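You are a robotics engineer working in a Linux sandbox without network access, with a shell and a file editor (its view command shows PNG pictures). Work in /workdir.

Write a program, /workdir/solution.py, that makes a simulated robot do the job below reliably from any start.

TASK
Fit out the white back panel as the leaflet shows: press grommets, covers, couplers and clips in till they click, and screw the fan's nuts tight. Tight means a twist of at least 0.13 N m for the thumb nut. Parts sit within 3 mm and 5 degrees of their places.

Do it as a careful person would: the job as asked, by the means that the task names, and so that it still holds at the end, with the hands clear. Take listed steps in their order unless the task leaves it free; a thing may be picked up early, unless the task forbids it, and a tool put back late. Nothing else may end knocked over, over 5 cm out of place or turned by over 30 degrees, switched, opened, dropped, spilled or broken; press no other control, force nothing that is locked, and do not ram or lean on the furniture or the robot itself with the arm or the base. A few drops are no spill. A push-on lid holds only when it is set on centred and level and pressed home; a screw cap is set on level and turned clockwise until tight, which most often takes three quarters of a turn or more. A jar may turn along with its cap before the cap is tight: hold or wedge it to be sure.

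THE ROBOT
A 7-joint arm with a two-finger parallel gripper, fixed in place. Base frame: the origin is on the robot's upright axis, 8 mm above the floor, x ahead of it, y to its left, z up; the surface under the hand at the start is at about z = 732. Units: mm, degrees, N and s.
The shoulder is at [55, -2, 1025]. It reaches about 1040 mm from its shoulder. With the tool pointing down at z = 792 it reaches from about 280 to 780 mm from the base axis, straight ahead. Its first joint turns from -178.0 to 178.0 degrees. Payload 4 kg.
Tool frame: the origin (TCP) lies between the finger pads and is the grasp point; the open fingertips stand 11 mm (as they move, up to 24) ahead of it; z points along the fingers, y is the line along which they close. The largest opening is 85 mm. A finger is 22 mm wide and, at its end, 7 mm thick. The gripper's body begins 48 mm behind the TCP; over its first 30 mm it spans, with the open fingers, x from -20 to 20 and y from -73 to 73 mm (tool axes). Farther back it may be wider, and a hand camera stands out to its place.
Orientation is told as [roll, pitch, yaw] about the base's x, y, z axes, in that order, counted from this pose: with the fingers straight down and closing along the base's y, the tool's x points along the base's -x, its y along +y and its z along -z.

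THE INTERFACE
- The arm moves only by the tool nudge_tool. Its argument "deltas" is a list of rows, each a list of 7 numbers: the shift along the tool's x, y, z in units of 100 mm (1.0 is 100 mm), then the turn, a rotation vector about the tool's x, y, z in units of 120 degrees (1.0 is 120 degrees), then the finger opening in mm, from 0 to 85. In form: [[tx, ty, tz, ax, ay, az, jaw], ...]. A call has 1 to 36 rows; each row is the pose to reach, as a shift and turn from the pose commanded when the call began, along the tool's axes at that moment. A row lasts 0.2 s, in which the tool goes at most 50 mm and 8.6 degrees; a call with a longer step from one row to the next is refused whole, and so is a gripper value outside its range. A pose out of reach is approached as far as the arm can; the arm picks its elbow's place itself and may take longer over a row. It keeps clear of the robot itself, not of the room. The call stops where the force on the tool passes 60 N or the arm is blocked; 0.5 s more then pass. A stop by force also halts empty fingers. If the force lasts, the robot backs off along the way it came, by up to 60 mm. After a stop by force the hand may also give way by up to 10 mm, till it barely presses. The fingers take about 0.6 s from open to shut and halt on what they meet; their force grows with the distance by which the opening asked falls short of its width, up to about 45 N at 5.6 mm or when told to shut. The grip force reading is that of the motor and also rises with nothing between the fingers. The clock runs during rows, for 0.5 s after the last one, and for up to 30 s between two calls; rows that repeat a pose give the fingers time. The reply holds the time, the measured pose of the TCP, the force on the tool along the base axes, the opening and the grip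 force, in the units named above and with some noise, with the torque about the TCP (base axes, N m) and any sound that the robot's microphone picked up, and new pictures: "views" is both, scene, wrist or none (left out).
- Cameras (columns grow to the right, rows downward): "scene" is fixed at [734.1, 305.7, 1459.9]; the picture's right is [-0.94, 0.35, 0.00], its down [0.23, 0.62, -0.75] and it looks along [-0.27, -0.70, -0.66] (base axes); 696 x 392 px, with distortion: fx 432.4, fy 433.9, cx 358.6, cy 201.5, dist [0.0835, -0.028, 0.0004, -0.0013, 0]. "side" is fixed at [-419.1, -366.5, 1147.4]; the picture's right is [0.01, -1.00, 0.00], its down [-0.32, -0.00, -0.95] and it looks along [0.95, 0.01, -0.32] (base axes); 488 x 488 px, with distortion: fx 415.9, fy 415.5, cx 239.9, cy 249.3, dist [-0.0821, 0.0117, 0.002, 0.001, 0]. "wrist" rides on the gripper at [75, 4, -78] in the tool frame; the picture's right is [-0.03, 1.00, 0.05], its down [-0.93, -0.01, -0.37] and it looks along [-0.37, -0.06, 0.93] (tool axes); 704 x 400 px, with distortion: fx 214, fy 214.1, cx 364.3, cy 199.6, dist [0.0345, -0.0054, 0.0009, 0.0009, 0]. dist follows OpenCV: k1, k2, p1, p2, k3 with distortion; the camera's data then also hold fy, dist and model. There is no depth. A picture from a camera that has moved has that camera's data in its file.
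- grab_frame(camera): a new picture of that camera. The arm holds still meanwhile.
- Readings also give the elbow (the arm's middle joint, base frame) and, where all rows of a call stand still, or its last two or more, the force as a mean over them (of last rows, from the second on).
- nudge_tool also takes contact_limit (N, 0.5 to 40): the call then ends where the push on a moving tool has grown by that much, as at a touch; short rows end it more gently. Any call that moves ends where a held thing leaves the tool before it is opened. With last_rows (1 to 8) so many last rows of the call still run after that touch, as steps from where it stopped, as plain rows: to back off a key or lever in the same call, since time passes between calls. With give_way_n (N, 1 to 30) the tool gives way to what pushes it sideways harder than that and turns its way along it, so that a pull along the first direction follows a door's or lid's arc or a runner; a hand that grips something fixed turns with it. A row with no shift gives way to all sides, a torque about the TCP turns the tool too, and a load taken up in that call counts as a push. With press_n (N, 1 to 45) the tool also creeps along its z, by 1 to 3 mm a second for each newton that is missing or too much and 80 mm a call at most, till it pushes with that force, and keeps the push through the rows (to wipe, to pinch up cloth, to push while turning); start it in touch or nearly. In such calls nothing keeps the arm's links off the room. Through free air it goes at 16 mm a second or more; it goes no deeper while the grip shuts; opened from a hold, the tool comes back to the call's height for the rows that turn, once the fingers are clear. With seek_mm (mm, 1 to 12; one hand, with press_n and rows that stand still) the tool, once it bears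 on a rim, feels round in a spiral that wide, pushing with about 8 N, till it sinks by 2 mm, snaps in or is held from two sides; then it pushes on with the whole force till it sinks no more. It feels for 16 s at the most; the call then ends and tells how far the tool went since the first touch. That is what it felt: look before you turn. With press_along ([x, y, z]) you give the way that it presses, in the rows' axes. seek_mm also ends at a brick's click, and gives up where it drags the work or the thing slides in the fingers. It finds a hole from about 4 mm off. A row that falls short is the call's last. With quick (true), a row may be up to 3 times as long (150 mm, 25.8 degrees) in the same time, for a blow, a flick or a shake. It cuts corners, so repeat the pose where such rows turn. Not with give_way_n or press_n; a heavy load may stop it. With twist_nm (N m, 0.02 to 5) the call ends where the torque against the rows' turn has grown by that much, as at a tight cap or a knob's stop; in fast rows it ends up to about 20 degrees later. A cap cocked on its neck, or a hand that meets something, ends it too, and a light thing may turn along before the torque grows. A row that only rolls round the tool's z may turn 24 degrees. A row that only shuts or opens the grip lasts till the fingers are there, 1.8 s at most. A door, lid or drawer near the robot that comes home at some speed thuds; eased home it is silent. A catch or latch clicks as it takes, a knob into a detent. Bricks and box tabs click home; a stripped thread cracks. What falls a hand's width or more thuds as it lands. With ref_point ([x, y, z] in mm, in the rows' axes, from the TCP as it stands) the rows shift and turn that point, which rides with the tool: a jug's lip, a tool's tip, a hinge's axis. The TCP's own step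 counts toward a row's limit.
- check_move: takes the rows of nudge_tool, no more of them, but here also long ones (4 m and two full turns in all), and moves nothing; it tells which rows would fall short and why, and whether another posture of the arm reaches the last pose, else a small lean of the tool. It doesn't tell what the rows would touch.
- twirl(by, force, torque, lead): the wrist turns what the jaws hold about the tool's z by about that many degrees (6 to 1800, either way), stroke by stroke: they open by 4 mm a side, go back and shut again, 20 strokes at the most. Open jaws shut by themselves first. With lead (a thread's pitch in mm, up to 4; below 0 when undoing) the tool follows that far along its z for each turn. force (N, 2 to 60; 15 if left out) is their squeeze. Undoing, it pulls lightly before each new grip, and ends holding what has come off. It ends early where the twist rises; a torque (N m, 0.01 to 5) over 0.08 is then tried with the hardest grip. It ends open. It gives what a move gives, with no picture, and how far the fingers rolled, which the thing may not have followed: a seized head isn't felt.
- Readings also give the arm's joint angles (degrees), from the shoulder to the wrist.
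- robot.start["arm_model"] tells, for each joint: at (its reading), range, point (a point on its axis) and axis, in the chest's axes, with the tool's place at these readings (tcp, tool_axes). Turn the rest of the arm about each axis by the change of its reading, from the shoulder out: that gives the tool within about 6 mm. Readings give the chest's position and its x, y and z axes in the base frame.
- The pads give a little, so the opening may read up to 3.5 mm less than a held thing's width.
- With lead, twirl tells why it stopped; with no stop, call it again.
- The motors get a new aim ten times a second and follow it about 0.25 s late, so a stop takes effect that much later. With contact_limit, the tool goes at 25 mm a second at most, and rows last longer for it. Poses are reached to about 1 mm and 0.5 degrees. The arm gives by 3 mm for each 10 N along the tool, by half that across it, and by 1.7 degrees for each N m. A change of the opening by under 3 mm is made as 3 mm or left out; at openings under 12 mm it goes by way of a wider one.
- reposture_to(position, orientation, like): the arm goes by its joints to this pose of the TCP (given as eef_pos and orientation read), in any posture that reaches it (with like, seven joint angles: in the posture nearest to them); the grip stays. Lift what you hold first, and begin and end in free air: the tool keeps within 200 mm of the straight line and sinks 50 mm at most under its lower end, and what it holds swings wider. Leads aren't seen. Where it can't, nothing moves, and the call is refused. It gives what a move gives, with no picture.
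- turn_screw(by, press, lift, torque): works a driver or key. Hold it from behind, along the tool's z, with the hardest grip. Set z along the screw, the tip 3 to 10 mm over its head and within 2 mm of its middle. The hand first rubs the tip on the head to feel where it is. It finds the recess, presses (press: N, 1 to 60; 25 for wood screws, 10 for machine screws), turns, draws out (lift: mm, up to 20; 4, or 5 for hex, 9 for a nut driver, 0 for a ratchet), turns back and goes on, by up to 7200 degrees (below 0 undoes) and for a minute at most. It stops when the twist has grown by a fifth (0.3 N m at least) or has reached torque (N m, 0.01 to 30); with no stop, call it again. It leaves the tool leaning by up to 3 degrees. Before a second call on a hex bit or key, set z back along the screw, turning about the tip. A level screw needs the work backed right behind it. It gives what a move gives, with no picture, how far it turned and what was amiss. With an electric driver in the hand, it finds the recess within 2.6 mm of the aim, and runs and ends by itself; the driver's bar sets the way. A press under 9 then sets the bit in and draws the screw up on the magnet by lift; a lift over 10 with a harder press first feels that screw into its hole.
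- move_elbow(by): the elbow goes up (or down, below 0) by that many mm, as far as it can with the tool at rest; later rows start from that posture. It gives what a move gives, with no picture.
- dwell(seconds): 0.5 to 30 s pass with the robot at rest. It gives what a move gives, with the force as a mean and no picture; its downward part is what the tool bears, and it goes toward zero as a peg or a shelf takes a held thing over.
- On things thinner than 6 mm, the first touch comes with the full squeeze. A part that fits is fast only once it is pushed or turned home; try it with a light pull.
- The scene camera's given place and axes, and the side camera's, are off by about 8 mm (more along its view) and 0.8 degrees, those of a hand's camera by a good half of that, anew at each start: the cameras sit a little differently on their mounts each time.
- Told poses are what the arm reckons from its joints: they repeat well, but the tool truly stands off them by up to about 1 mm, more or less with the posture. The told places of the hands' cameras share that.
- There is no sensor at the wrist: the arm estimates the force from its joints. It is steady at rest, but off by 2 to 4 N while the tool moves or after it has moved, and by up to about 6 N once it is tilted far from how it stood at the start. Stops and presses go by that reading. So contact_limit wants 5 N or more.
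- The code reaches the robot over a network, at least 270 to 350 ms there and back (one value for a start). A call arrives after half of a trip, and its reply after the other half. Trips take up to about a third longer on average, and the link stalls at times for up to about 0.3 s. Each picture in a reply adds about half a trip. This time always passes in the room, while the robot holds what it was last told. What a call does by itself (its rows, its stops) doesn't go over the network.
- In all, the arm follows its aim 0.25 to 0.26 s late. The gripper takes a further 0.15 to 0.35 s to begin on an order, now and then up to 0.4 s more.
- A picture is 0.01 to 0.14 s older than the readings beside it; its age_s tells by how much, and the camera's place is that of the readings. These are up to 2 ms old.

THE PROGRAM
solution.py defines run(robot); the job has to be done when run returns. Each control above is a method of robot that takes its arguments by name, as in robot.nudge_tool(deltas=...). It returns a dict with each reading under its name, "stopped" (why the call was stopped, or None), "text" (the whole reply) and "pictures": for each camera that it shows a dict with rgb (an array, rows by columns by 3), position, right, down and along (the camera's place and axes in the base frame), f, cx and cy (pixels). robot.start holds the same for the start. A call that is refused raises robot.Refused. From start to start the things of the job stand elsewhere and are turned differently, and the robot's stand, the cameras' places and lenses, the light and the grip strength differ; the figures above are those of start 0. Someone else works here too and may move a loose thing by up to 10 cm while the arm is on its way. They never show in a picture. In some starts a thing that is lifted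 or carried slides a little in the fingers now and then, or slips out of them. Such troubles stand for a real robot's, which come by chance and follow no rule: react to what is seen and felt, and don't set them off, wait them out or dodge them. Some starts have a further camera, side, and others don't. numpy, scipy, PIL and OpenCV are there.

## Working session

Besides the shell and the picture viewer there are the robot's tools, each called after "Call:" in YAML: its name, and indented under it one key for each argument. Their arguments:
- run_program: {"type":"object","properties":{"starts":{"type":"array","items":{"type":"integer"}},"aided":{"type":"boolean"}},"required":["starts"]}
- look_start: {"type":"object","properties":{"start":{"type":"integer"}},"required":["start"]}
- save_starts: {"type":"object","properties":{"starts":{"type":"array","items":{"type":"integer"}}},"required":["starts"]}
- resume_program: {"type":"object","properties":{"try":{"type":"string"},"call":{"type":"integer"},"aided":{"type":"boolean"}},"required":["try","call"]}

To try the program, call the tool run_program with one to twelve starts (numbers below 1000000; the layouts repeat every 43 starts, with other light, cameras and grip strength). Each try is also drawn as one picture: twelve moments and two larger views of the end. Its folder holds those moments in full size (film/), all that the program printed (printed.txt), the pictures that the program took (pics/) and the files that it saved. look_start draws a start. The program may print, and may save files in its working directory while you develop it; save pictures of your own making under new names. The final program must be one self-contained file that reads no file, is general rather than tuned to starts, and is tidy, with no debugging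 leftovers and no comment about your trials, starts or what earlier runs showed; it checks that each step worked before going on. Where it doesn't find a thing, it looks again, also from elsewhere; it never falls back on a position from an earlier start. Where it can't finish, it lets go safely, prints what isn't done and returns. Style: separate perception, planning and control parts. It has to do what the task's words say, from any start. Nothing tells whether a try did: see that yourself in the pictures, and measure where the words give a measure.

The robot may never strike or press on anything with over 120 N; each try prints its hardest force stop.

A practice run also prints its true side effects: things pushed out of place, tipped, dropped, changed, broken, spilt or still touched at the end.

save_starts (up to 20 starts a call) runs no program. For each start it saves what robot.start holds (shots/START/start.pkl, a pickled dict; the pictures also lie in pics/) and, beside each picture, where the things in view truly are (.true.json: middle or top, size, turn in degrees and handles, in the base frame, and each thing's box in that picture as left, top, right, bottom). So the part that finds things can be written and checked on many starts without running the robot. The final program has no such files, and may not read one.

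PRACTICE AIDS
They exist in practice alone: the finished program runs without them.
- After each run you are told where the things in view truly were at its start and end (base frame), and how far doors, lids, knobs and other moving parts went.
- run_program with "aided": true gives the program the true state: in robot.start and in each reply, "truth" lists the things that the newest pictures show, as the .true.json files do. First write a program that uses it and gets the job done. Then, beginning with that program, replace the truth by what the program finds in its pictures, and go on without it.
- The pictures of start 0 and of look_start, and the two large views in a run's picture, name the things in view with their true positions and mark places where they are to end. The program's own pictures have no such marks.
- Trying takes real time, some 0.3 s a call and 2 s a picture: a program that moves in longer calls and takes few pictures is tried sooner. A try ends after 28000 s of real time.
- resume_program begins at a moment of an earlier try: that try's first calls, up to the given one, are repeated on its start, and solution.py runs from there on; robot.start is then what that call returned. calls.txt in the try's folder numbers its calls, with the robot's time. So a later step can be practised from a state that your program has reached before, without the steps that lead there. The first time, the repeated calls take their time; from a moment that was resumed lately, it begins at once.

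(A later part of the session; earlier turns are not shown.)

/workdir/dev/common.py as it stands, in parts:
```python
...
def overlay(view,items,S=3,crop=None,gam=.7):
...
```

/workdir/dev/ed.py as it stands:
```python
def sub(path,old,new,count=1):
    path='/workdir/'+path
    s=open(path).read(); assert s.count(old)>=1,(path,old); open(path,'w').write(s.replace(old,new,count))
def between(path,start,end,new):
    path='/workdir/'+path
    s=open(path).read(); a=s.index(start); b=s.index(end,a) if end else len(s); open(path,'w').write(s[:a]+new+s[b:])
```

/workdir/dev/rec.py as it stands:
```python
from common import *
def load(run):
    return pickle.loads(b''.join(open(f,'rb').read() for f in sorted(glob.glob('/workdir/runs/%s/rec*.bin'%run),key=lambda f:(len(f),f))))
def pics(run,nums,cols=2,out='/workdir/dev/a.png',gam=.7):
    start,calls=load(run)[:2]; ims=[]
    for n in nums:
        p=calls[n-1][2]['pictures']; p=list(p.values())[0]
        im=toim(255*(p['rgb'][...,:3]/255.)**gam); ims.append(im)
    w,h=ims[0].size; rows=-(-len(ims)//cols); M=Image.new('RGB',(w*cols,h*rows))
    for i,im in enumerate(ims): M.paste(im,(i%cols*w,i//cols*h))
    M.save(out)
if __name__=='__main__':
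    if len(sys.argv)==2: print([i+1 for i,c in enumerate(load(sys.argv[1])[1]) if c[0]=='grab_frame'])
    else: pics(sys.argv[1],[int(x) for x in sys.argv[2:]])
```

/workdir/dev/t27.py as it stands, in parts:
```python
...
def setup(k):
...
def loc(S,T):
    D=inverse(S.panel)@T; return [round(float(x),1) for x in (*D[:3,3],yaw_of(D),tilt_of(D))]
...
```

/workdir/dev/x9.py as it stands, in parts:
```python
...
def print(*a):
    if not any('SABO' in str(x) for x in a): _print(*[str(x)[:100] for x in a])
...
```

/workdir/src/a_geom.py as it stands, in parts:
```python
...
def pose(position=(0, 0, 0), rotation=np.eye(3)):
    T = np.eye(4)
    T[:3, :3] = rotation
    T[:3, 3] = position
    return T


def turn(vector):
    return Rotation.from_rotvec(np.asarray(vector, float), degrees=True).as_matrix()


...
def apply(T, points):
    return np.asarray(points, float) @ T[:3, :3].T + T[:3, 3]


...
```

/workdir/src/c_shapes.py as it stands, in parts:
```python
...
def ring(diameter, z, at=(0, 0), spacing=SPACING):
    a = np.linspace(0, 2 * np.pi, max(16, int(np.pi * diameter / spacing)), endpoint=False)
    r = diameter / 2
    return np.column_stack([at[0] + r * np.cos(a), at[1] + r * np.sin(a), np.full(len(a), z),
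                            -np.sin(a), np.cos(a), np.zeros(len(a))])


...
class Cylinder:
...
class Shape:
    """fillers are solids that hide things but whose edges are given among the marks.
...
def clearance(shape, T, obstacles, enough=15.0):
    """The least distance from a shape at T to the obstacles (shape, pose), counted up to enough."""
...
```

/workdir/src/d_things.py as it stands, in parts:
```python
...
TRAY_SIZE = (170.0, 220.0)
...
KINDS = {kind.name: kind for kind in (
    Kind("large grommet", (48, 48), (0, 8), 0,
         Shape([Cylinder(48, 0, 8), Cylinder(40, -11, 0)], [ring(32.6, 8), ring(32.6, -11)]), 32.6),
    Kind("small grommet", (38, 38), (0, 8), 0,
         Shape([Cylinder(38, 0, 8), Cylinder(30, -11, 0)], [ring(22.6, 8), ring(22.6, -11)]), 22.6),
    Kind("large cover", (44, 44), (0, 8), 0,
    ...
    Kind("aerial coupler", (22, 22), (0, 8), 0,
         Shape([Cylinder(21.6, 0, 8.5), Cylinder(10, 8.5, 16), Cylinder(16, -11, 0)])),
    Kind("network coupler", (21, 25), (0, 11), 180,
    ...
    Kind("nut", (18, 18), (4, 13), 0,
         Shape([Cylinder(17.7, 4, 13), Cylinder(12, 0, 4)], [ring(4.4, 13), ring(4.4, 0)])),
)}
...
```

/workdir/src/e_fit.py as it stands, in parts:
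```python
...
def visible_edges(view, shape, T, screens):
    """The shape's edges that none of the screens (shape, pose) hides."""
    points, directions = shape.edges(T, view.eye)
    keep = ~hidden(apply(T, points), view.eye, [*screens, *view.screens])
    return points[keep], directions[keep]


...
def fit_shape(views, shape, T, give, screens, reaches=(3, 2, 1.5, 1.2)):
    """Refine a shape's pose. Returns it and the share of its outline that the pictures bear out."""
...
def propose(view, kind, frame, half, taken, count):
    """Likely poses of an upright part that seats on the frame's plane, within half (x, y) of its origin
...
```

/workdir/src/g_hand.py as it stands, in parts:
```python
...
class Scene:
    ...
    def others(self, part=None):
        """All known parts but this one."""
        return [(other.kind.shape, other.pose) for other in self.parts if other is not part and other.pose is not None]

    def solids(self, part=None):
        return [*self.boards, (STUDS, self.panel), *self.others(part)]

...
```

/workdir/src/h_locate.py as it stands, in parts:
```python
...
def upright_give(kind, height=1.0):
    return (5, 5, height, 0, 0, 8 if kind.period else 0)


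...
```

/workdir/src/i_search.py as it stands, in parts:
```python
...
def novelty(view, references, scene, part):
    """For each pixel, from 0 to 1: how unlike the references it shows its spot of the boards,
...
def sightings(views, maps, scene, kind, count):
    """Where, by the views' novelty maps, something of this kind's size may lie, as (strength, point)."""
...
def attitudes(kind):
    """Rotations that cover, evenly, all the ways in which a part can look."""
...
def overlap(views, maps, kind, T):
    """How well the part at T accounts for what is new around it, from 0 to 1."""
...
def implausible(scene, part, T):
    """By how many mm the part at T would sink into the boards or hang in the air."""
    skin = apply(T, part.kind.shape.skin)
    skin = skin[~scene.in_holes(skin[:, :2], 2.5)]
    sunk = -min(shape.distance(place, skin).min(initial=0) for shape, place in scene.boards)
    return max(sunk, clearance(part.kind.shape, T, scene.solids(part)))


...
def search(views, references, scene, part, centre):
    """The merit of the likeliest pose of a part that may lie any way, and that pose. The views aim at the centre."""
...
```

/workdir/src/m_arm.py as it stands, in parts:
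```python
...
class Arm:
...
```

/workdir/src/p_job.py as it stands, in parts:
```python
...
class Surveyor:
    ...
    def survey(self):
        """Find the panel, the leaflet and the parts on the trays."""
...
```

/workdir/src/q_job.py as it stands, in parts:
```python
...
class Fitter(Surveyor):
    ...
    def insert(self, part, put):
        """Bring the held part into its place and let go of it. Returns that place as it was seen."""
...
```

```bash
cd /workdir/dev && cat > t28.py <<'E'
# extract kept hunts into small files: t28.py RUN...
from t27 import *
os.makedirs('/workdir/hunts',exist_ok=True)
for run in sys.argv[1:]:
    K=[k for k in load(run)[2] if k['tag']=='hunt' and len(k['views'])>1]
    if run=='015_start302': K=[k for k in K if k['call']<250 or 700<k['call']<1030]
    if run=='015_start301': K=[k for k in K if k['call']<250 or k['call']>360 and (k['name']!='clip 3' or k['call']>620)]
    if not K: continue
    refs=K[0]['refs']
    pickle.dump(refs,open('/workdir/hunts/%s.refs'%run,'wb'))
    for k in K:
        k['refs']=run; pickle.dump(k,open('/workdir/hunts/%s_%04d.pkl'%(run,k['call']),'wb'))
    print(run,len(K))
E
python3 t28.py $(cd ../runs; ls -d 015* 013*) ; ls ../hunts | wc -l; du -sh ../hunts; grep -E "clip" ../runs/015_start301/log.txt | head -40 | cut -c1-120
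```

```text
013_start10 12
013_start12 2
013_start13 1
013_start202 3
013_start203 3
013_start206 13
013_start30 40
015_start301 47
015_start302 23
015_start303 6
015_start304 9
015_start305 8
015_start306 6
186
526M	../hunts
[21] survey (np.float64(122.0), np.float64(-6.0)) ['clip 3']
[31]   hunt clip 3 [-320.0, 110.0, -20.0] 3 -1.00 
[37]   hunt clip 3 [-320.0, -20.0, -4.0] 3 -1.00 
[43]   hunt clip 3 [-320.0, -160.0, -20.0] 3 0.15 [-179.8, -272.1, -15.5, 46.0, 23.4]
[49]   hunt clip 3 [-110.0, 110.0, -20.0] 3 -1.00 
[55]   hunt clip 3 [-110.0, -20.0, 8.0] 3 -1.00 
[61]   hunt clip 3 [-110.0, -160.0, -20.0] 3 -0.13 
[67]   hunt clip 3 [110.0, 110.0, -20.0] 3 -1.00 
[73]   hunt clip 3 [110.0, -20.0, 8.0] 3 0.15 [199.9, -259.3, -14.3, -87.4, 72.0]
[79]   hunt clip 3 [110.0, -160.0, -20.0] 3 -0.50 
[85]   hunt clip 3 [320.0, 110.0, -20.0] 3 0.18 [487.3, 14.6, -9.2, -2.0, 131.5]
[91]   hunt clip 3 [320.0, -20.0, -4.0] 3 0.22 [495.1, -37.5, -16.8, 0.2, 56.8]
[106]   hunt clip 3 [-320.0, 110.0, -20.0] 3 -1.00 
[112]   hunt clip 3 [-320.0, -20.0, -4.0] 3 -1.00 
[118]   hunt clip 3 [-320.0, -160.0, -20.0] 3 0.12 [-174.5, -264.0, -12.6, -88.5, 110.7]
[124]   hunt clip 3 [-110.0, 110.0, -20.0] 3 -1.00 
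[130]   hunt clip 3 [-110.0, -20.0, 8.0] 3 -1.00 
[136]   hunt clip 3 [-110.0, -160.0, -20.0] 3 -0.01 
[142]   hunt clip 3 [110.0, 110.0, -20.0] 3 -1.00 
[148]   hunt clip 3 [110.0, -20.0, 8.0] 3 0.19 [201.9, -263.3, -16.9, -91.3, 73.8]
[154]   hunt clip 3 [110.0, -160.0, -20.0] 3 -0.49 
[160]   hunt clip 3 [320.0, 110.0, -20.0] 3 0.17 [497.1, 39.3, -13.9, -3.0, 97.0]
[166]   hunt clip 3 [320.0, -20.0, -4.0] 3 0.23 [494.7, -46.4, -16.2, 0.1, 53.2]
[172]   hunt clip 3 [493.2, -44.5, -14.4] 3 0.10 [493.5, 22.2, -10.2, -180.0, 130.9]
[178]   hunt clip 3 [320.0, -160.0, -20.0] 3 0.10 [232.7, -261.1, -11.9, -97.6, 90.9]
[184]   hunt clip 3 [-320.0, 110.0, -20.0] 3 0.02 [-232.9, 106.7, -16.2, -89.0, 27.3]
[190]   hunt clip 3 [-320.0, -20.0, -4.0] 3 0.10 [-183.0, 46.1, -18.4, 0.0, 48.9]
[196]   hunt clip 3 [-320.0, -160.0, -20.0] 3 0.14 [-183.6, -62.0, -17.2, -0.6, 75.4]
[202]   hunt clip 3 [-110.0, 110.0, -20.0] 3 0.13 [78.3, 97.3, 1.2, -90.0, 81.9]
[208]   hunt clip 3 [-110.0, -20.0, 8.0] 3 0.22 [79.9, 21.9, 5.5, 6.4, 81.4]
[214]   hunt clip 3 [78.8, 24.7, 5.9] 3 0.24 [277.3, -95.0, 7.7, -133.2, 167.0]
[220]   hunt clip 3 [276.8, -94.5, 4.8] 3 0.32 [285.4, -95.6, -12.0, 0.4, 1.3]
[226]   hunt clip 3 [-110.0, -160.0, -20.0] 3 -0.01 
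[232]   hunt clip 3 [110.0, 110.0, -20.0] 3 0.06 [49.3, 106.1, -11.5, 83.5, 103.5]
[238]   hunt clip 3 [110.0, -20.0, 8.0] 3 0.37 [286.3, -95.9, -12.7, -177.8, 0.0]
[244]   hunt clip 3 [286.3, -95.9, -9.7] 3 0.38 [285.2, -95.8, -12.5, 0.4, 1.7]
[479] confirm clip 1 [340.6, -95.8, -11.9, 0.8, 0.0] 0.64
[479] pick clip 1 goal  cost 0.8
[508] confirm clip 2 [230.5, -96.4, -12.3, -0.4, 0.0] 0.57
[508]   review clip 3 2 0.53
```

```bash
cd /workdir/dev && cat > hv.py <<'E'
# view a kept hunt: hv.py NAME [x y z yaw tilt]
from t27 import *
from functools import lru_cache
@lru_cache(2)
def _refs(run): return pickle.load(open('/workdir/hunts/%s.refs'%run,'rb'))
def hunt(name):
    k=pickle.load(open('/workdir/hunts/%s.pkl'%name,'rb')); k['refs']=_refs(k['refs']); return k,setup(k)
def sheet(rows,out='/workdir/dev/a.png'):
    w,h=rows[0][0].size; M=Image.new('RGB',(w*max(map(len,rows)),h*len(rows)))
    for j,r in enumerate(rows):
        for i,im in enumerate(r): M.paste(im,(i*w,j*h))
    M.save(out)
def row(name,T=None,half=28):
    k,(S,refs,views,part,c)=hunt(name)
    if T is None: m,T=search(views,refs,S,part,c); print(name,m,loc(S,T))
    mid=apply(T,part.kind.shape.middle); ims=[]
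    for v in views:
        ims.append(overlay(v,[],4,(mid,half),.6))
        ims.append(overlay(v,[(apply(T,visible_edges(v,part.kind.shape,T,S.solids(part))[0]),(255,0,0))],4,(mid,half),.6))
    return ims
if __name__=='__main__':
    sheet([row(n) for n in sys.argv[1:]])
E
python3 hv.py 015_start301_0244 015_start301_0628 015_start302_0189 015_start302_0984 015_start301_0746
```

```text
Traceback (most recent call last):
  File "/workdir/dev/hv.py", line 22, in <module>
    sheet([row(n) for n in sys.argv[1:]])
           ~~~^^^
  File "/workdir/dev/hv.py", line 15, in row
    if T is None: m,T=search(views,refs,S,part,c); print(name,m,loc(S,T))
                                                                ~~~^^^^^
  File "/workdir/dev/t27.py", line 16, in loc
    D=inverse(S.panel)@T; return [round(float(x),1) for x in (*D[:3,3],yaw_of(D),tilt_of(D))]
      ~~~~~~~~~~~~~~~~^~
ValueError: matmul: Input operand 1 does not have enough dimensions (has 0, gufunc core with signature (n?,k),(k,m?)->(n?,m?) requires 1)
```

View /workdir/dev/a.png

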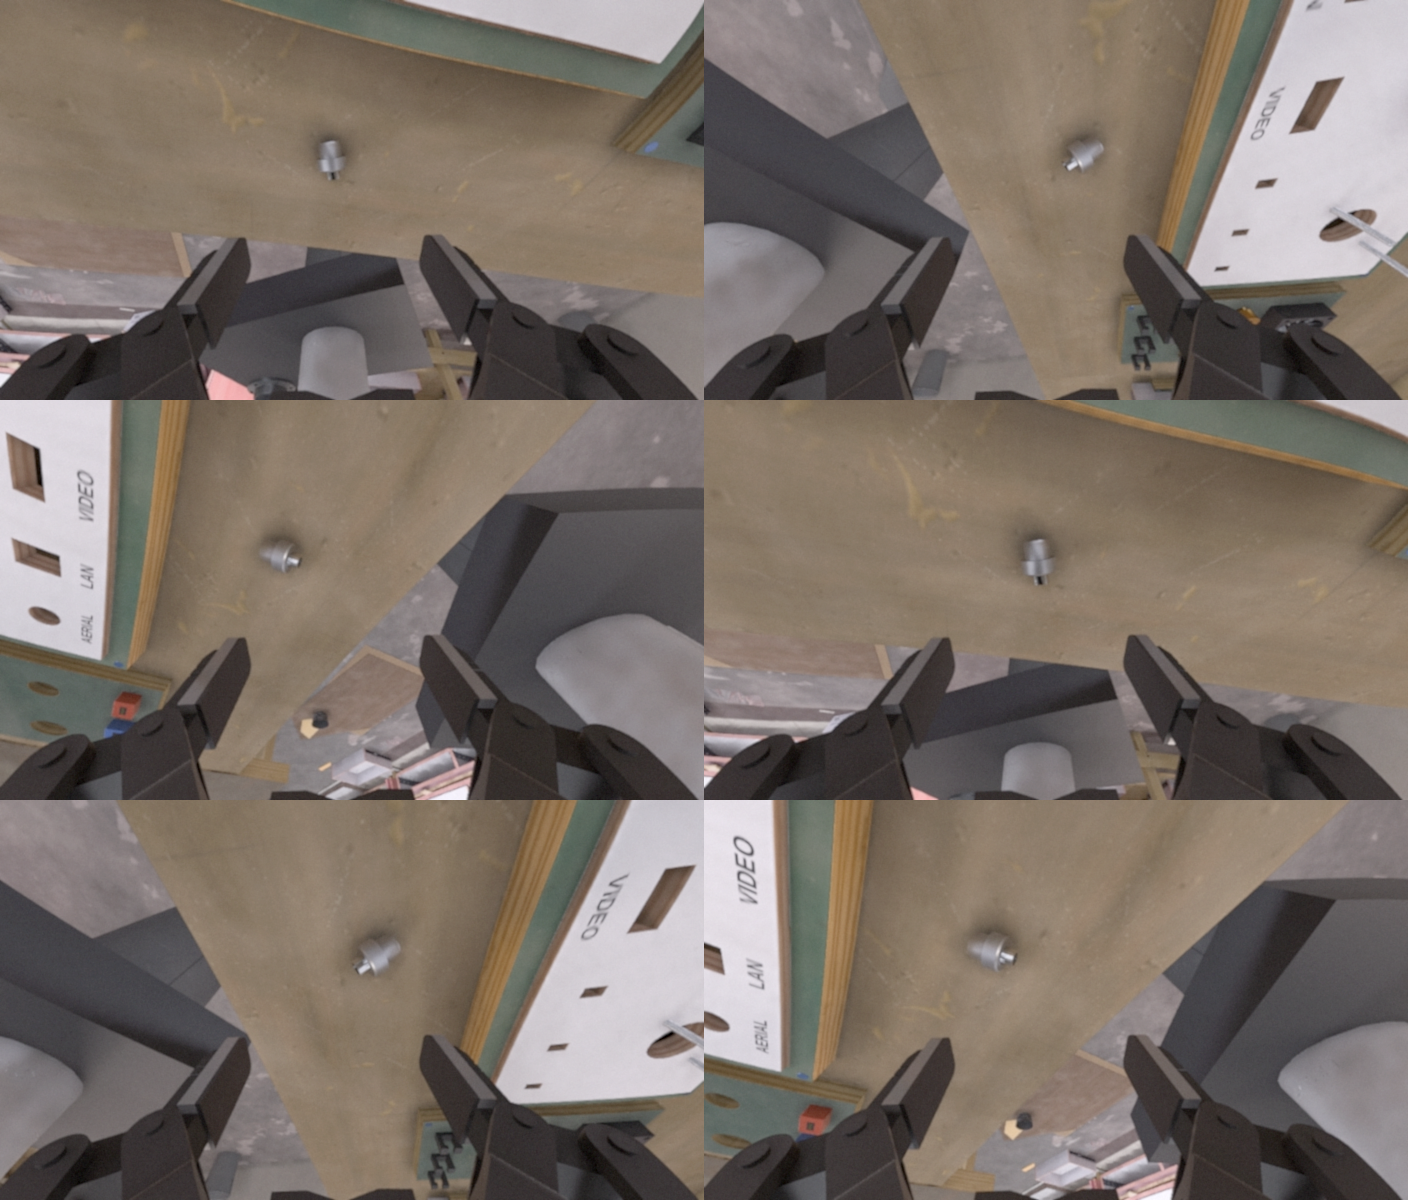

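```bash
cd /workdir/dev && python3 - <<'E'
from ed import *
sub('dev/hv.py',"    if T is None: m,T=search(views,refs,S,part,c); print(name,m,loc(S,T))","    if T is None: m,T=max(search(views,refs,S,part,c),search(views,[],S,part,c),key=lambda f:f[0]); print(name,m,loc(S,T))")
E
python3 hv.py 015_start301_0244 015_start301_0628 015_start302_0189 015_start302_0984 015_start301_0746 && cp a.png b.png
```

```text
015_start301_0244 0.37509549448927465 [285.2, -95.8, -12.5, 0.4, 1.7]
015_start301_0628 0.37679019169542766 [285.3, -95.4, -11.8, 0.5, 0.0]
015_start302_0189 0.251737915482689 [-3.8, -158.3, -15.4, -81.9, 77.3]
015_start302_0984 0.7704457283499564 [140.9, 34.3, -4.3, -117.6, 0.0]
015_start301_0746 0.4657754393160607 [108.5, -25.4, -4.8, 77.7, 14.5]
```

View /workdir/dev/a.png

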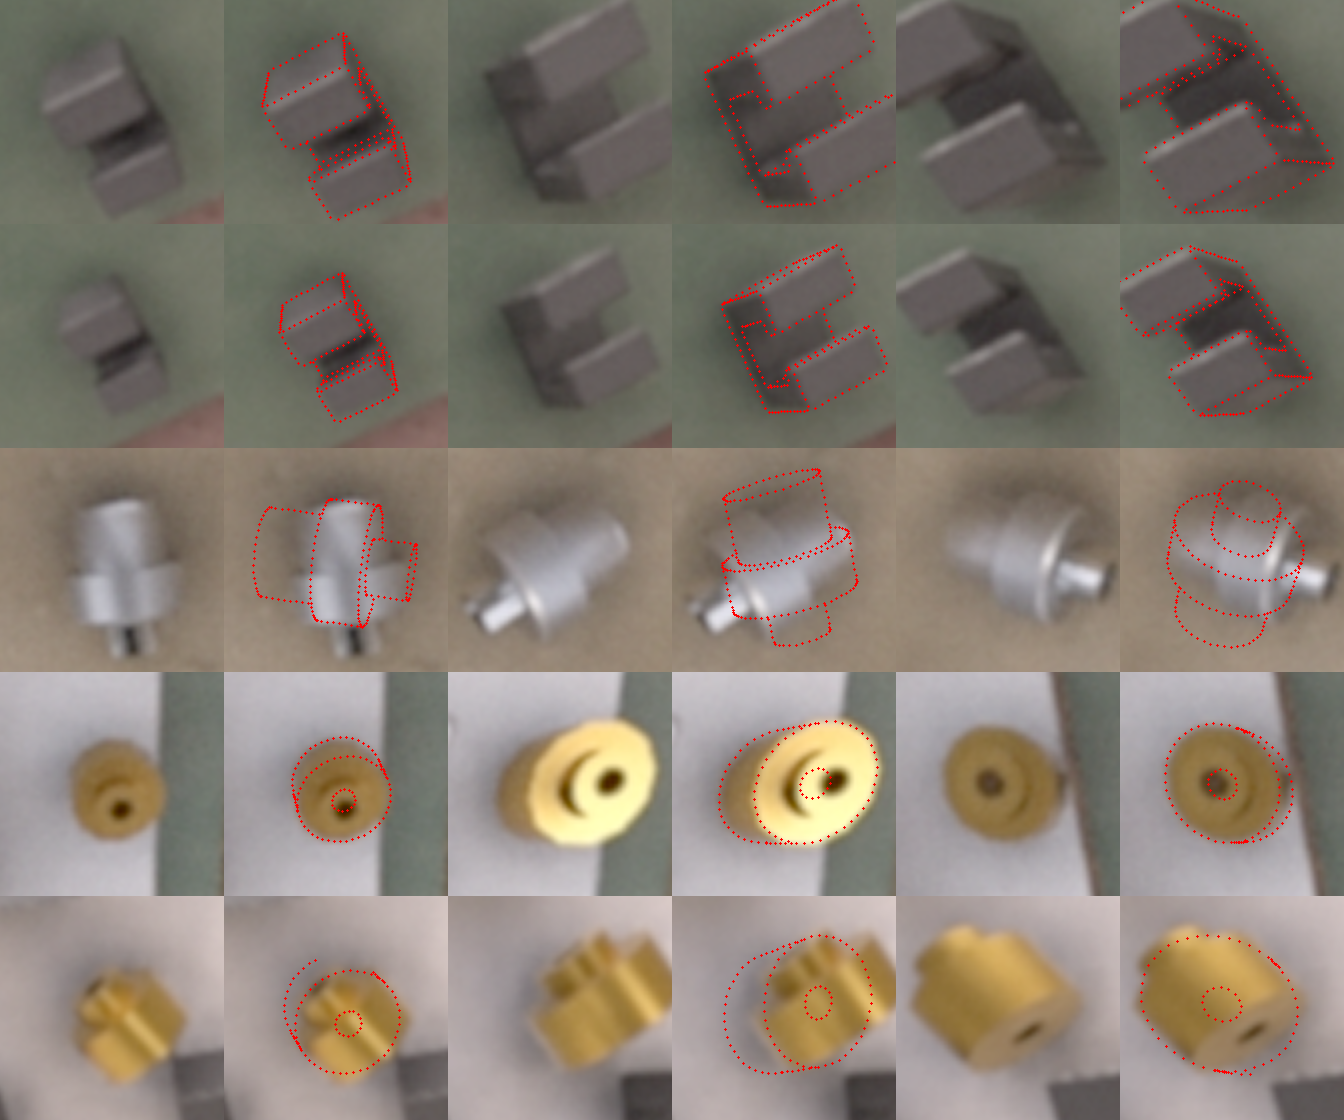

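```bash
cd /workdir/dev && cat > t29.py <<'E'
from hv import *
def nut(d=17.7,h=4,dn=9.5,top=13,b=4.4): return Shape([Cylinder(d,h,top),Cylinder(dn,0,h)],[ring(b,top),ring(b,0)])
def aer(d=21.6,h=8.5,dn=9,top=16,dp=16,lp=11): return Shape([Cylinder(d,0,h),Cylinder(dn,h,top),Cylinder(dp,-lp,0)])
def setk(name,shape):
    k=KINDS[name]; k.shape=shape; attitudes.cache_clear()
def tune(name,mk,p,cases):
    setk(name,mk(**p)); data=[]
    for n in cases:
        k,(S,refs,views,part,c)=hunt(n); m,T=search(views,refs,S,part,c); print(n,'%.2f'%m,loc(S,T),flush=True)
        data.append([views,T,S.solids(part),n])
    def score(p,upd=False):
        sh=mk(**p); t=0
        for d in data:
            T,s=fit_shape(d[0],sh,d[1],(3,3,3,6,6,0),d[2],(2,1.5,1.2)); t+=s
            if upd: d[1]=T
        return t/len(data)
    for it in range(2):
        for key in p:
            sc={v:score({**p,key:v}) for v in np.round(p[key]+np.arange(-1.5,1.6,.5),1)}
            p[key]=max(sc,key=sc.get); score(p,True)
            if it: print(key,{float(k):round(v,2) for k,v in sc.items()})
    print(p); setk(name,mk(**p))
    return [row(d[3],d[1]) for d in data]
r=tune('nut',nut,dict(d=17.7,h=4,dn=9.5,top=13,b=4.4),['015_start302_0984','015_start301_0740','015_start301_0746','015_start301_0772'])
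r2=tune('aerial coupler',aer,dict(d=21.6,h=8.5,dn=9,top=16,dp=15.5,lp=11),['015_start302_0195','015_start302_0173','015_start301_0369','015_start303_0185','015_start304_0171'])
sheet([r[0],r[2],r[3]]+r2[:1]+r2[3:])
E
python3 t29.py
```

```text
015_start302_0984 0.76 [140.8, 34.2, 12.6, -117.9, 178.7]
015_start301_0740 0.52 [111.1, -25.9, -0.9, 77.5, 8.6]
015_start301_0746 0.44 [108.5, -25.4, -4.8, 77.7, 14.5]
015_start301_0772 0.51 [62.9, 20.1, 23.8, 167.2, 0.0]
d {16.2: 0.49, 16.7: 0.6, 17.2: 0.67, 17.7: 0.7, 18.2: 0.63, 18.7: 0.51, 19.2: 0.45}
h {2.5: 0.66, 3.0: 0.69, 3.5: 0.71, 4.0: 0.71, 4.5: 0.7, 5.0: 0.68, 5.5: 0.67}
dn {8.5: 0.69, 9.0: 0.7, 9.5: 0.71, 10.0: 0.71, 10.5: 0.71, 11.0: 0.7, 11.5: 0.69}
top {11.0: 0.7, 11.5: 0.72, 12.0: 0.72, 12.5: 0.71, 13.0: 0.69, 13.5: 0.68, 14.0: 0.68}
b {2.4: 0.66, 2.9: 0.67, 3.4: 0.7, 3.9: 0.72, 4.4: 0.71, 4.9: 0.69, 5.4: 0.67}
{'d': np.float64(17.7), 'h': np.float64(3.5), 'dn': np.float64(10.0), 'top': np.float64(12.0), 'b': np.float64(3.9)}
015_start302_0195 0.22 [0.4, -158.0, -14.2, -79.1, 106.8]
015_start302_0173 0.56 [-180.3, -17.3, -17.0, 23.0, 69.5]
015_start301_0369 0.71 [-181.2, -58.7, -16.1, 88.5, 53.8]
015_start303_0185 0.62 [-186.5, -63.6, -16.7, 92.2, 69.7]
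015_start304_0171 0.62 [-270.5, -62.4, -1.2, -155.6, 68.6]
d {20.1: 0.55, 20.6: 0.57, 21.1: 0.62, 21.6: 0.65, 22.1: 0.65, 22.6: 0.61, 23.1: 0.57}
h {6.5: 0.58, 7.0: 0.62, 7.5: 0.63, 8.0: 0.65, 8.5: 0.63, 9.0: 0.58, 9.5: 0.57}
dn {6.0: 0.65, 6.5: 0.64, 7.0: 0.65, 7.5: 0.64, 8.0: 0.64, 8.5: 0.64, 9.0: 0.64}
top {14.5: 0.63, 15.0: 0.63, 15.5: 0.65, 16.0: 0.65, 16.5: 0.62, 17.0: 0.61, 17.5: 0.61}
dp {14.0: 0.61, 14.5: 0.63, 15.0: 0.64, 15.5: 0.65, 16.0: 0.64, 16.5: 0.62, 17.0: 0.6}
lp {9.5: 0.59, 10.0: 0.61, 10.5: 0.64, 11.0: 0.65, 11.5: 0.61, 12.0: 0.57, 12.5: 0.58}
{'d': np.float64(22.1), 'h': np.float64(8.0), 'dn': np.float64(6.0), 'top': np.float64(16.0), 'dp': np.float64(15.5), 'lp': np.float64(11.0)}
```

View /workdir/dev/a.png

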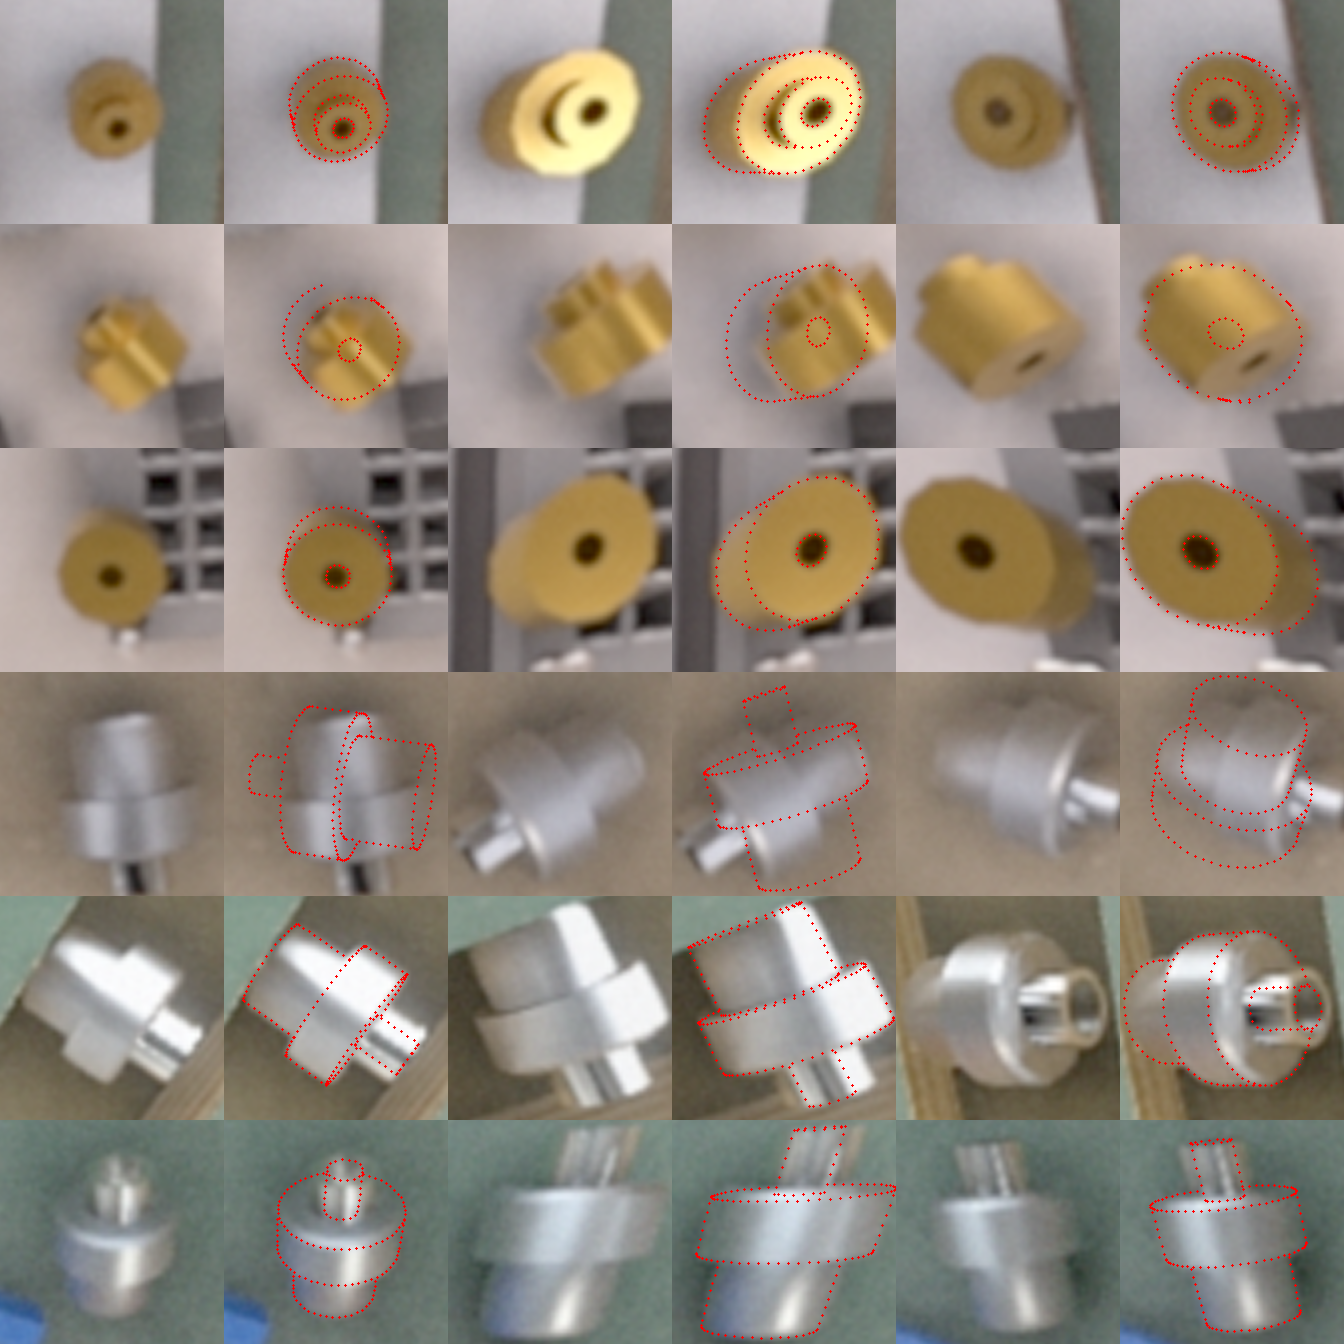

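```bash
cd /workdir && python3 - <<'E'
import sys; sys.path.insert(0,'dev')
from ed import *
sub('src/d_things.py','Shape([Cylinder(21.6, 0, 8.5), Cylinder(10, 8.5, 16), Cylinder(16, -11, 0)])','Shape([Cylinder(21.8, 0, 8), Cylinder(9.2, 8, 16), Cylinder(15.7, -11, 0)])')
sub('src/d_things.py','Shape([Cylinder(17.7, 4, 13), Cylinder(12, 0, 4)], [ring(4.4, 13), ring(4.4, 0)])','Shape([Cylinder(17.7, 4, 13), Cylinder(10, 0, 4)], [ring(4.1, 13), ring(4.1, 0)])')
E
cd dev; cat > t30.py <<'E'
from hv import *
rows=[]
for n,mid,tilts in (('015_start301_0746',(112,-26,9),(90,)),('015_start302_0195',(-1,-159,-17),(75,90)),('015_start302_0189',(-1,-159,-17),(75,90))):
    k,(S,refs,views,part,c)=hunt(n); kind=part.kind
    maps=[novelty(v,refs,S,part) for v in views]; p=apply(S.panel,mid); fits=[]
    print(n,[(round(s,2),loc(S,pose(q))[:3]) for s,q in sightings(views,maps,S,kind,3)])
    for t in tilts:
        for yaw in range(0,360,15):
          for dx,dy in product((-2,0,2),repeat=2):
            R=turn((0,0,yaw))@turn((t,0,0))
            T,s=fit_shape(views,kind.shape,pose(p+(dx,dy,0)-R@kind.shape.middle,R),(5,5,6,12,12,0),S.solids(part),(3.5,2,1.2))
            fits.append((s+.4*overlap(views,maps,kind,T),s,T))
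    fits.sort(key=lambda f:-f[0])
    for f in fits[:4]: print('  %.2f share %.2f'%f[:2],loc(S,f[2]),'impl %.1f'%implausible(S,part,f[2]))
    T=fits[0][2]; rows.append(row(n,T))
    r=[]
    for v,m in zip(views,maps):
        v.rgb=np.dstack([m*255]*3); r.append(overlay(v,[(apply(T,visible_edges(v,kind.shape,T,[])[0]),(255,0,0))],4,(apply(T,kind.shape.middle),28),1))
        r.append(r[-1])
    rows.append(r)
sheet(rows)
E
python3 t30.py
```

```text
015_start301_0746 [(0.93, [110.0, -25.0, 2.0]), (0.87, [284.0, -97.0, -10.0]), (0.73, [272.0, -91.0, -2.0])]
  1.04 share 0.75 [108.2, -18.1, 8.1, 30.2, 89.5] impl 0.7
  1.04 share 0.75 [108.2, -18.1, 8.1, 30.1, 89.7] impl 0.7
  0.99 share 0.70 [108.4, -17.9, 8.0, 28.7, 89.6] impl 0.8
  0.94 share 0.66 [108.3, -18.2, 8.1, 28.3, 88.3] impl 0.6
015_start302_0195 [(0.85, [-1.0, -160.0, -22.0]), (0.3, [17.0, -160.0, -26.0]), (0.29, [-40.0, -265.0, -2.0])]
  0.76 share 0.44 [-0.0, -158.3, -17.0, 17.9, 80.8] impl 0.3
  0.69 share 0.37 [-0.1, -158.5, -18.1, 19.5, 84.3] impl 0.9
  0.69 share 0.41 [-4.0, -158.8, -16.6, 19.2, 85.8] impl 0.5
  0.68 share 0.39 [-3.0, -160.5, -17.1, 17.5, 74.3] impl 0.4
015_start302_0189 [(0.85, [-1.0, -160.0, -22.0]), (0.3, [140.0, -265.0, 14.0]), (0.3, [41.0, -94.0, -10.0])]
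  0.93 share 0.60 [0.1, -159.5, -17.4, 18.5, 72.0] impl 0.2
  0.76 share 0.45 [-2.2, -159.7, -18.2, 26.8, 77.8] impl 0.9
  0.74 share 0.42 [-1.3, -159.4, -18.8, 27.5, 78.5] impl 1.4
  0.74 share 0.41 [-0.3, -158.3, -18.2, 19.0, 84.6] impl 1.0
```

View /workdir/dev/a.png

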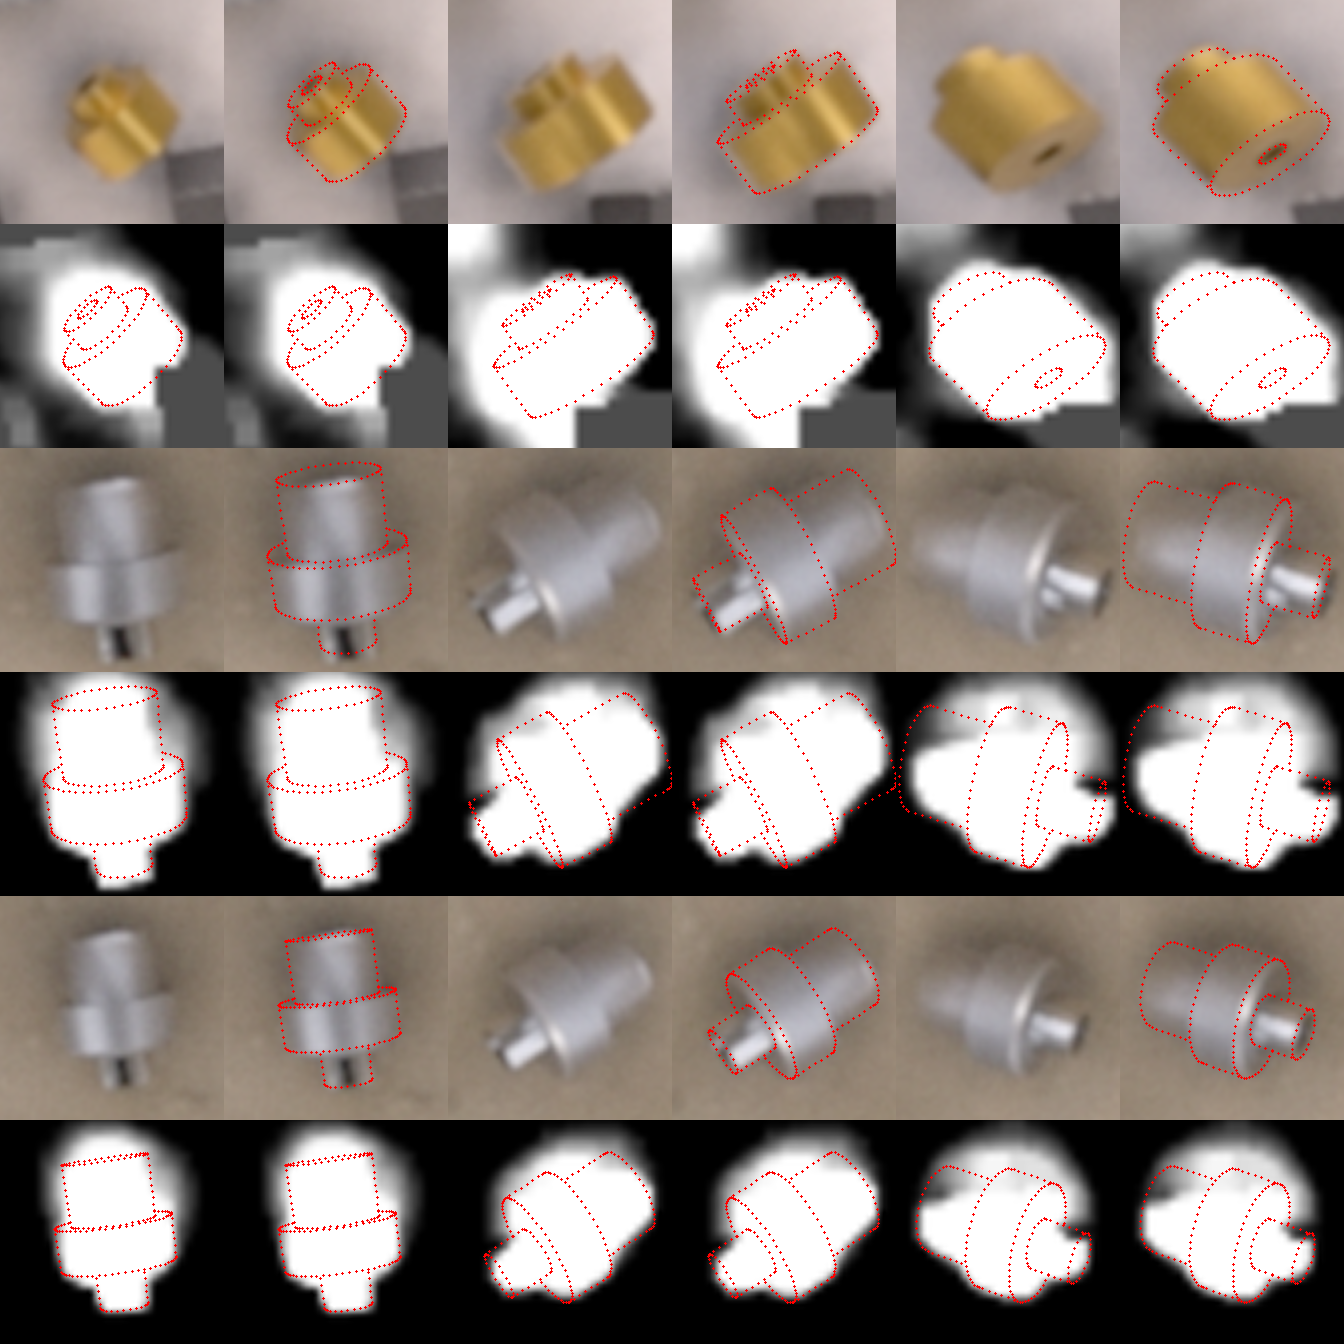

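```bash
cd /workdir/dev && cat > t31.py <<'E'
# survey replay: true shares and best false shares per kind
from t27 import *
class Stop(Exception): pass
class Play:
    Refused=Stop
    def __init__(s,st,calls): s.start=st; s.calls=calls; s.i=0
    def __getattr__(s,name):
        def call(**k):
            c=s.calls[s.i]; s.i+=1; assert c[0]==name,(s.i,c[0],name); return c[2]
        return call
def log(*a): pass
def surveyed(run):
    f='/workdir/hunts/%s.survey'%run
    if not os.path.exists(f):
        st,calls,_=load(run); pickle.dump((st,calls[:30]),open(f,'wb'))
    F=Fitter(Arm(Play(*pickle.load(open(f,'rb'))))); F.survey(); return F
if __name__=='__main__':
  for run in sys.argv[1:]:
    F=surveyed(run); S=F.scene; tv=[F.references[-4:-2],F.references[-2:]]
    for v in F.references: v.screens=v.screens[:2]
    true={}
    for p in S.parts:
        if p.pose is not None:
            i=int(loc(S,p.pose)[0]<0); true.setdefault(p.kind.name,[]).append(fit_shape(tv[i],p.kind.shape,p.pose,upright_give(p.kind),S.solids(p))[1])
    false={}
    for kind in KINDS.values():
        b=(0,None)
        for tray,views in zip(S.trays,tv):
            for view in views:
                for g in propose(view,kind,tray,np.array(TRAY_SIZE)/2,S.others(),6):
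                    T,s=fit_shape(views,kind.shape,g,upright_give(kind),S.solids())
                    if abs(T[2,3]-tray[2,3])<1.8 and clearance(kind.shape,T,S.others())>1 and s>b[0]: b=(s,loc(S,T)[:2])
        false[kind.name]=b
    print(run,[p.name for p in S.parts if p.pose is None],' '.join('%s %.2f/%.2f'%(k[0]+k.split()[-1][:3],min(true.get(k,[0])),false[k][0]) for k in KINDS),[(k,v[1]) for k,v in false.items() if v[0]>.42],flush=True)
E
R=$(cd ../runs; ls -d 015* 013*); python3 t31.py $(echo $R | cut -d' ' -f1-9) > o1.txt 2>&1 & python3 t31.py $(echo $R | cut -d' ' -f10-18) > o2.txt 2>&1; wait; cat o1.txt o2.txt
```

```text
Traceback (most recent call last):
  File "/workdir/dev/t31.py", line 19, in <module>
    F=surveyed(run); S=F.scene; tv=[F.references[-4:-2],F.references[-2:]]
  File "/workdir/dev/t31.py", line 16, in surveyed
    F=Fitter(Arm(Play(*pickle.load(open(f,'rb'))))); F.survey(); return F
                                                     ~~~~~~~~^^
  File "/workdir/src/p_job.py", line 64, in survey
    if not any(self.measure_panel(panel) for panel in self.panel_sightings()):
           ~~~^^^^^^^^^^^^^^^^^^^^^^^^^^^^^^^^^^^^^^^^^^^^^^^^^^^^^^^^^^^^^^^
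  File "/workdir/src/p_job.py", line 64, in <genexpr>
    if not any(self.measure_panel(panel) for panel in self.panel_sightings()):
               ~~~~~~~~~~~~~~~~~~^^^^^^^
  File "/workdir/src/p_job.py", line 52, in measure_panel
    log("calib", len(sighted), seat[:3, 3], turn_of(seat), T[:3, 3], turn_of(T), misfit, views[0].focal)
    ^^^
NameError: name 'log' is not defined
Traceback (most recent call last):
  File "/workdir/dev/t31.py", line 19, in <module>
    F=surveyed(run); S=F.scene; tv=[F.references[-4:-2],F.references[-2:]]
  File "/workdir/dev/t31.py", line 16, in surveyed
    F=Fitter(Arm(Play(*pickle.load(open(f,'rb'))))); F.survey(); return F
                                                     ~~~~~~~~^^
  File "/workdir/src/p_job.py", line 64, in survey
    if not any(self.measure_panel(panel) for panel in self.panel_sightings()):
           ~~~^^^^^^^^^^^^^^^^^^^^^^^^^^^^^^^^^^^^^^^^^^^^^^^^^^^^^^^^^^^^^^^
  File "/workdir/src/p_job.py", line 64, in <genexpr>
    if not any(self.measure_panel(panel) for panel in self.panel_sightings()):
               ~~~~~~~~~~~~~~~~~~^^^^^^^
  File "/workdir/src/p_job.py", line 52, in measure_panel
    log("calib", len(sighted), seat[:3, 3], turn_of(seat), T[:3, 3], turn_of(T), misfit, views[0].focal)
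    ^^^
NameError: name 'log' is not defined
```

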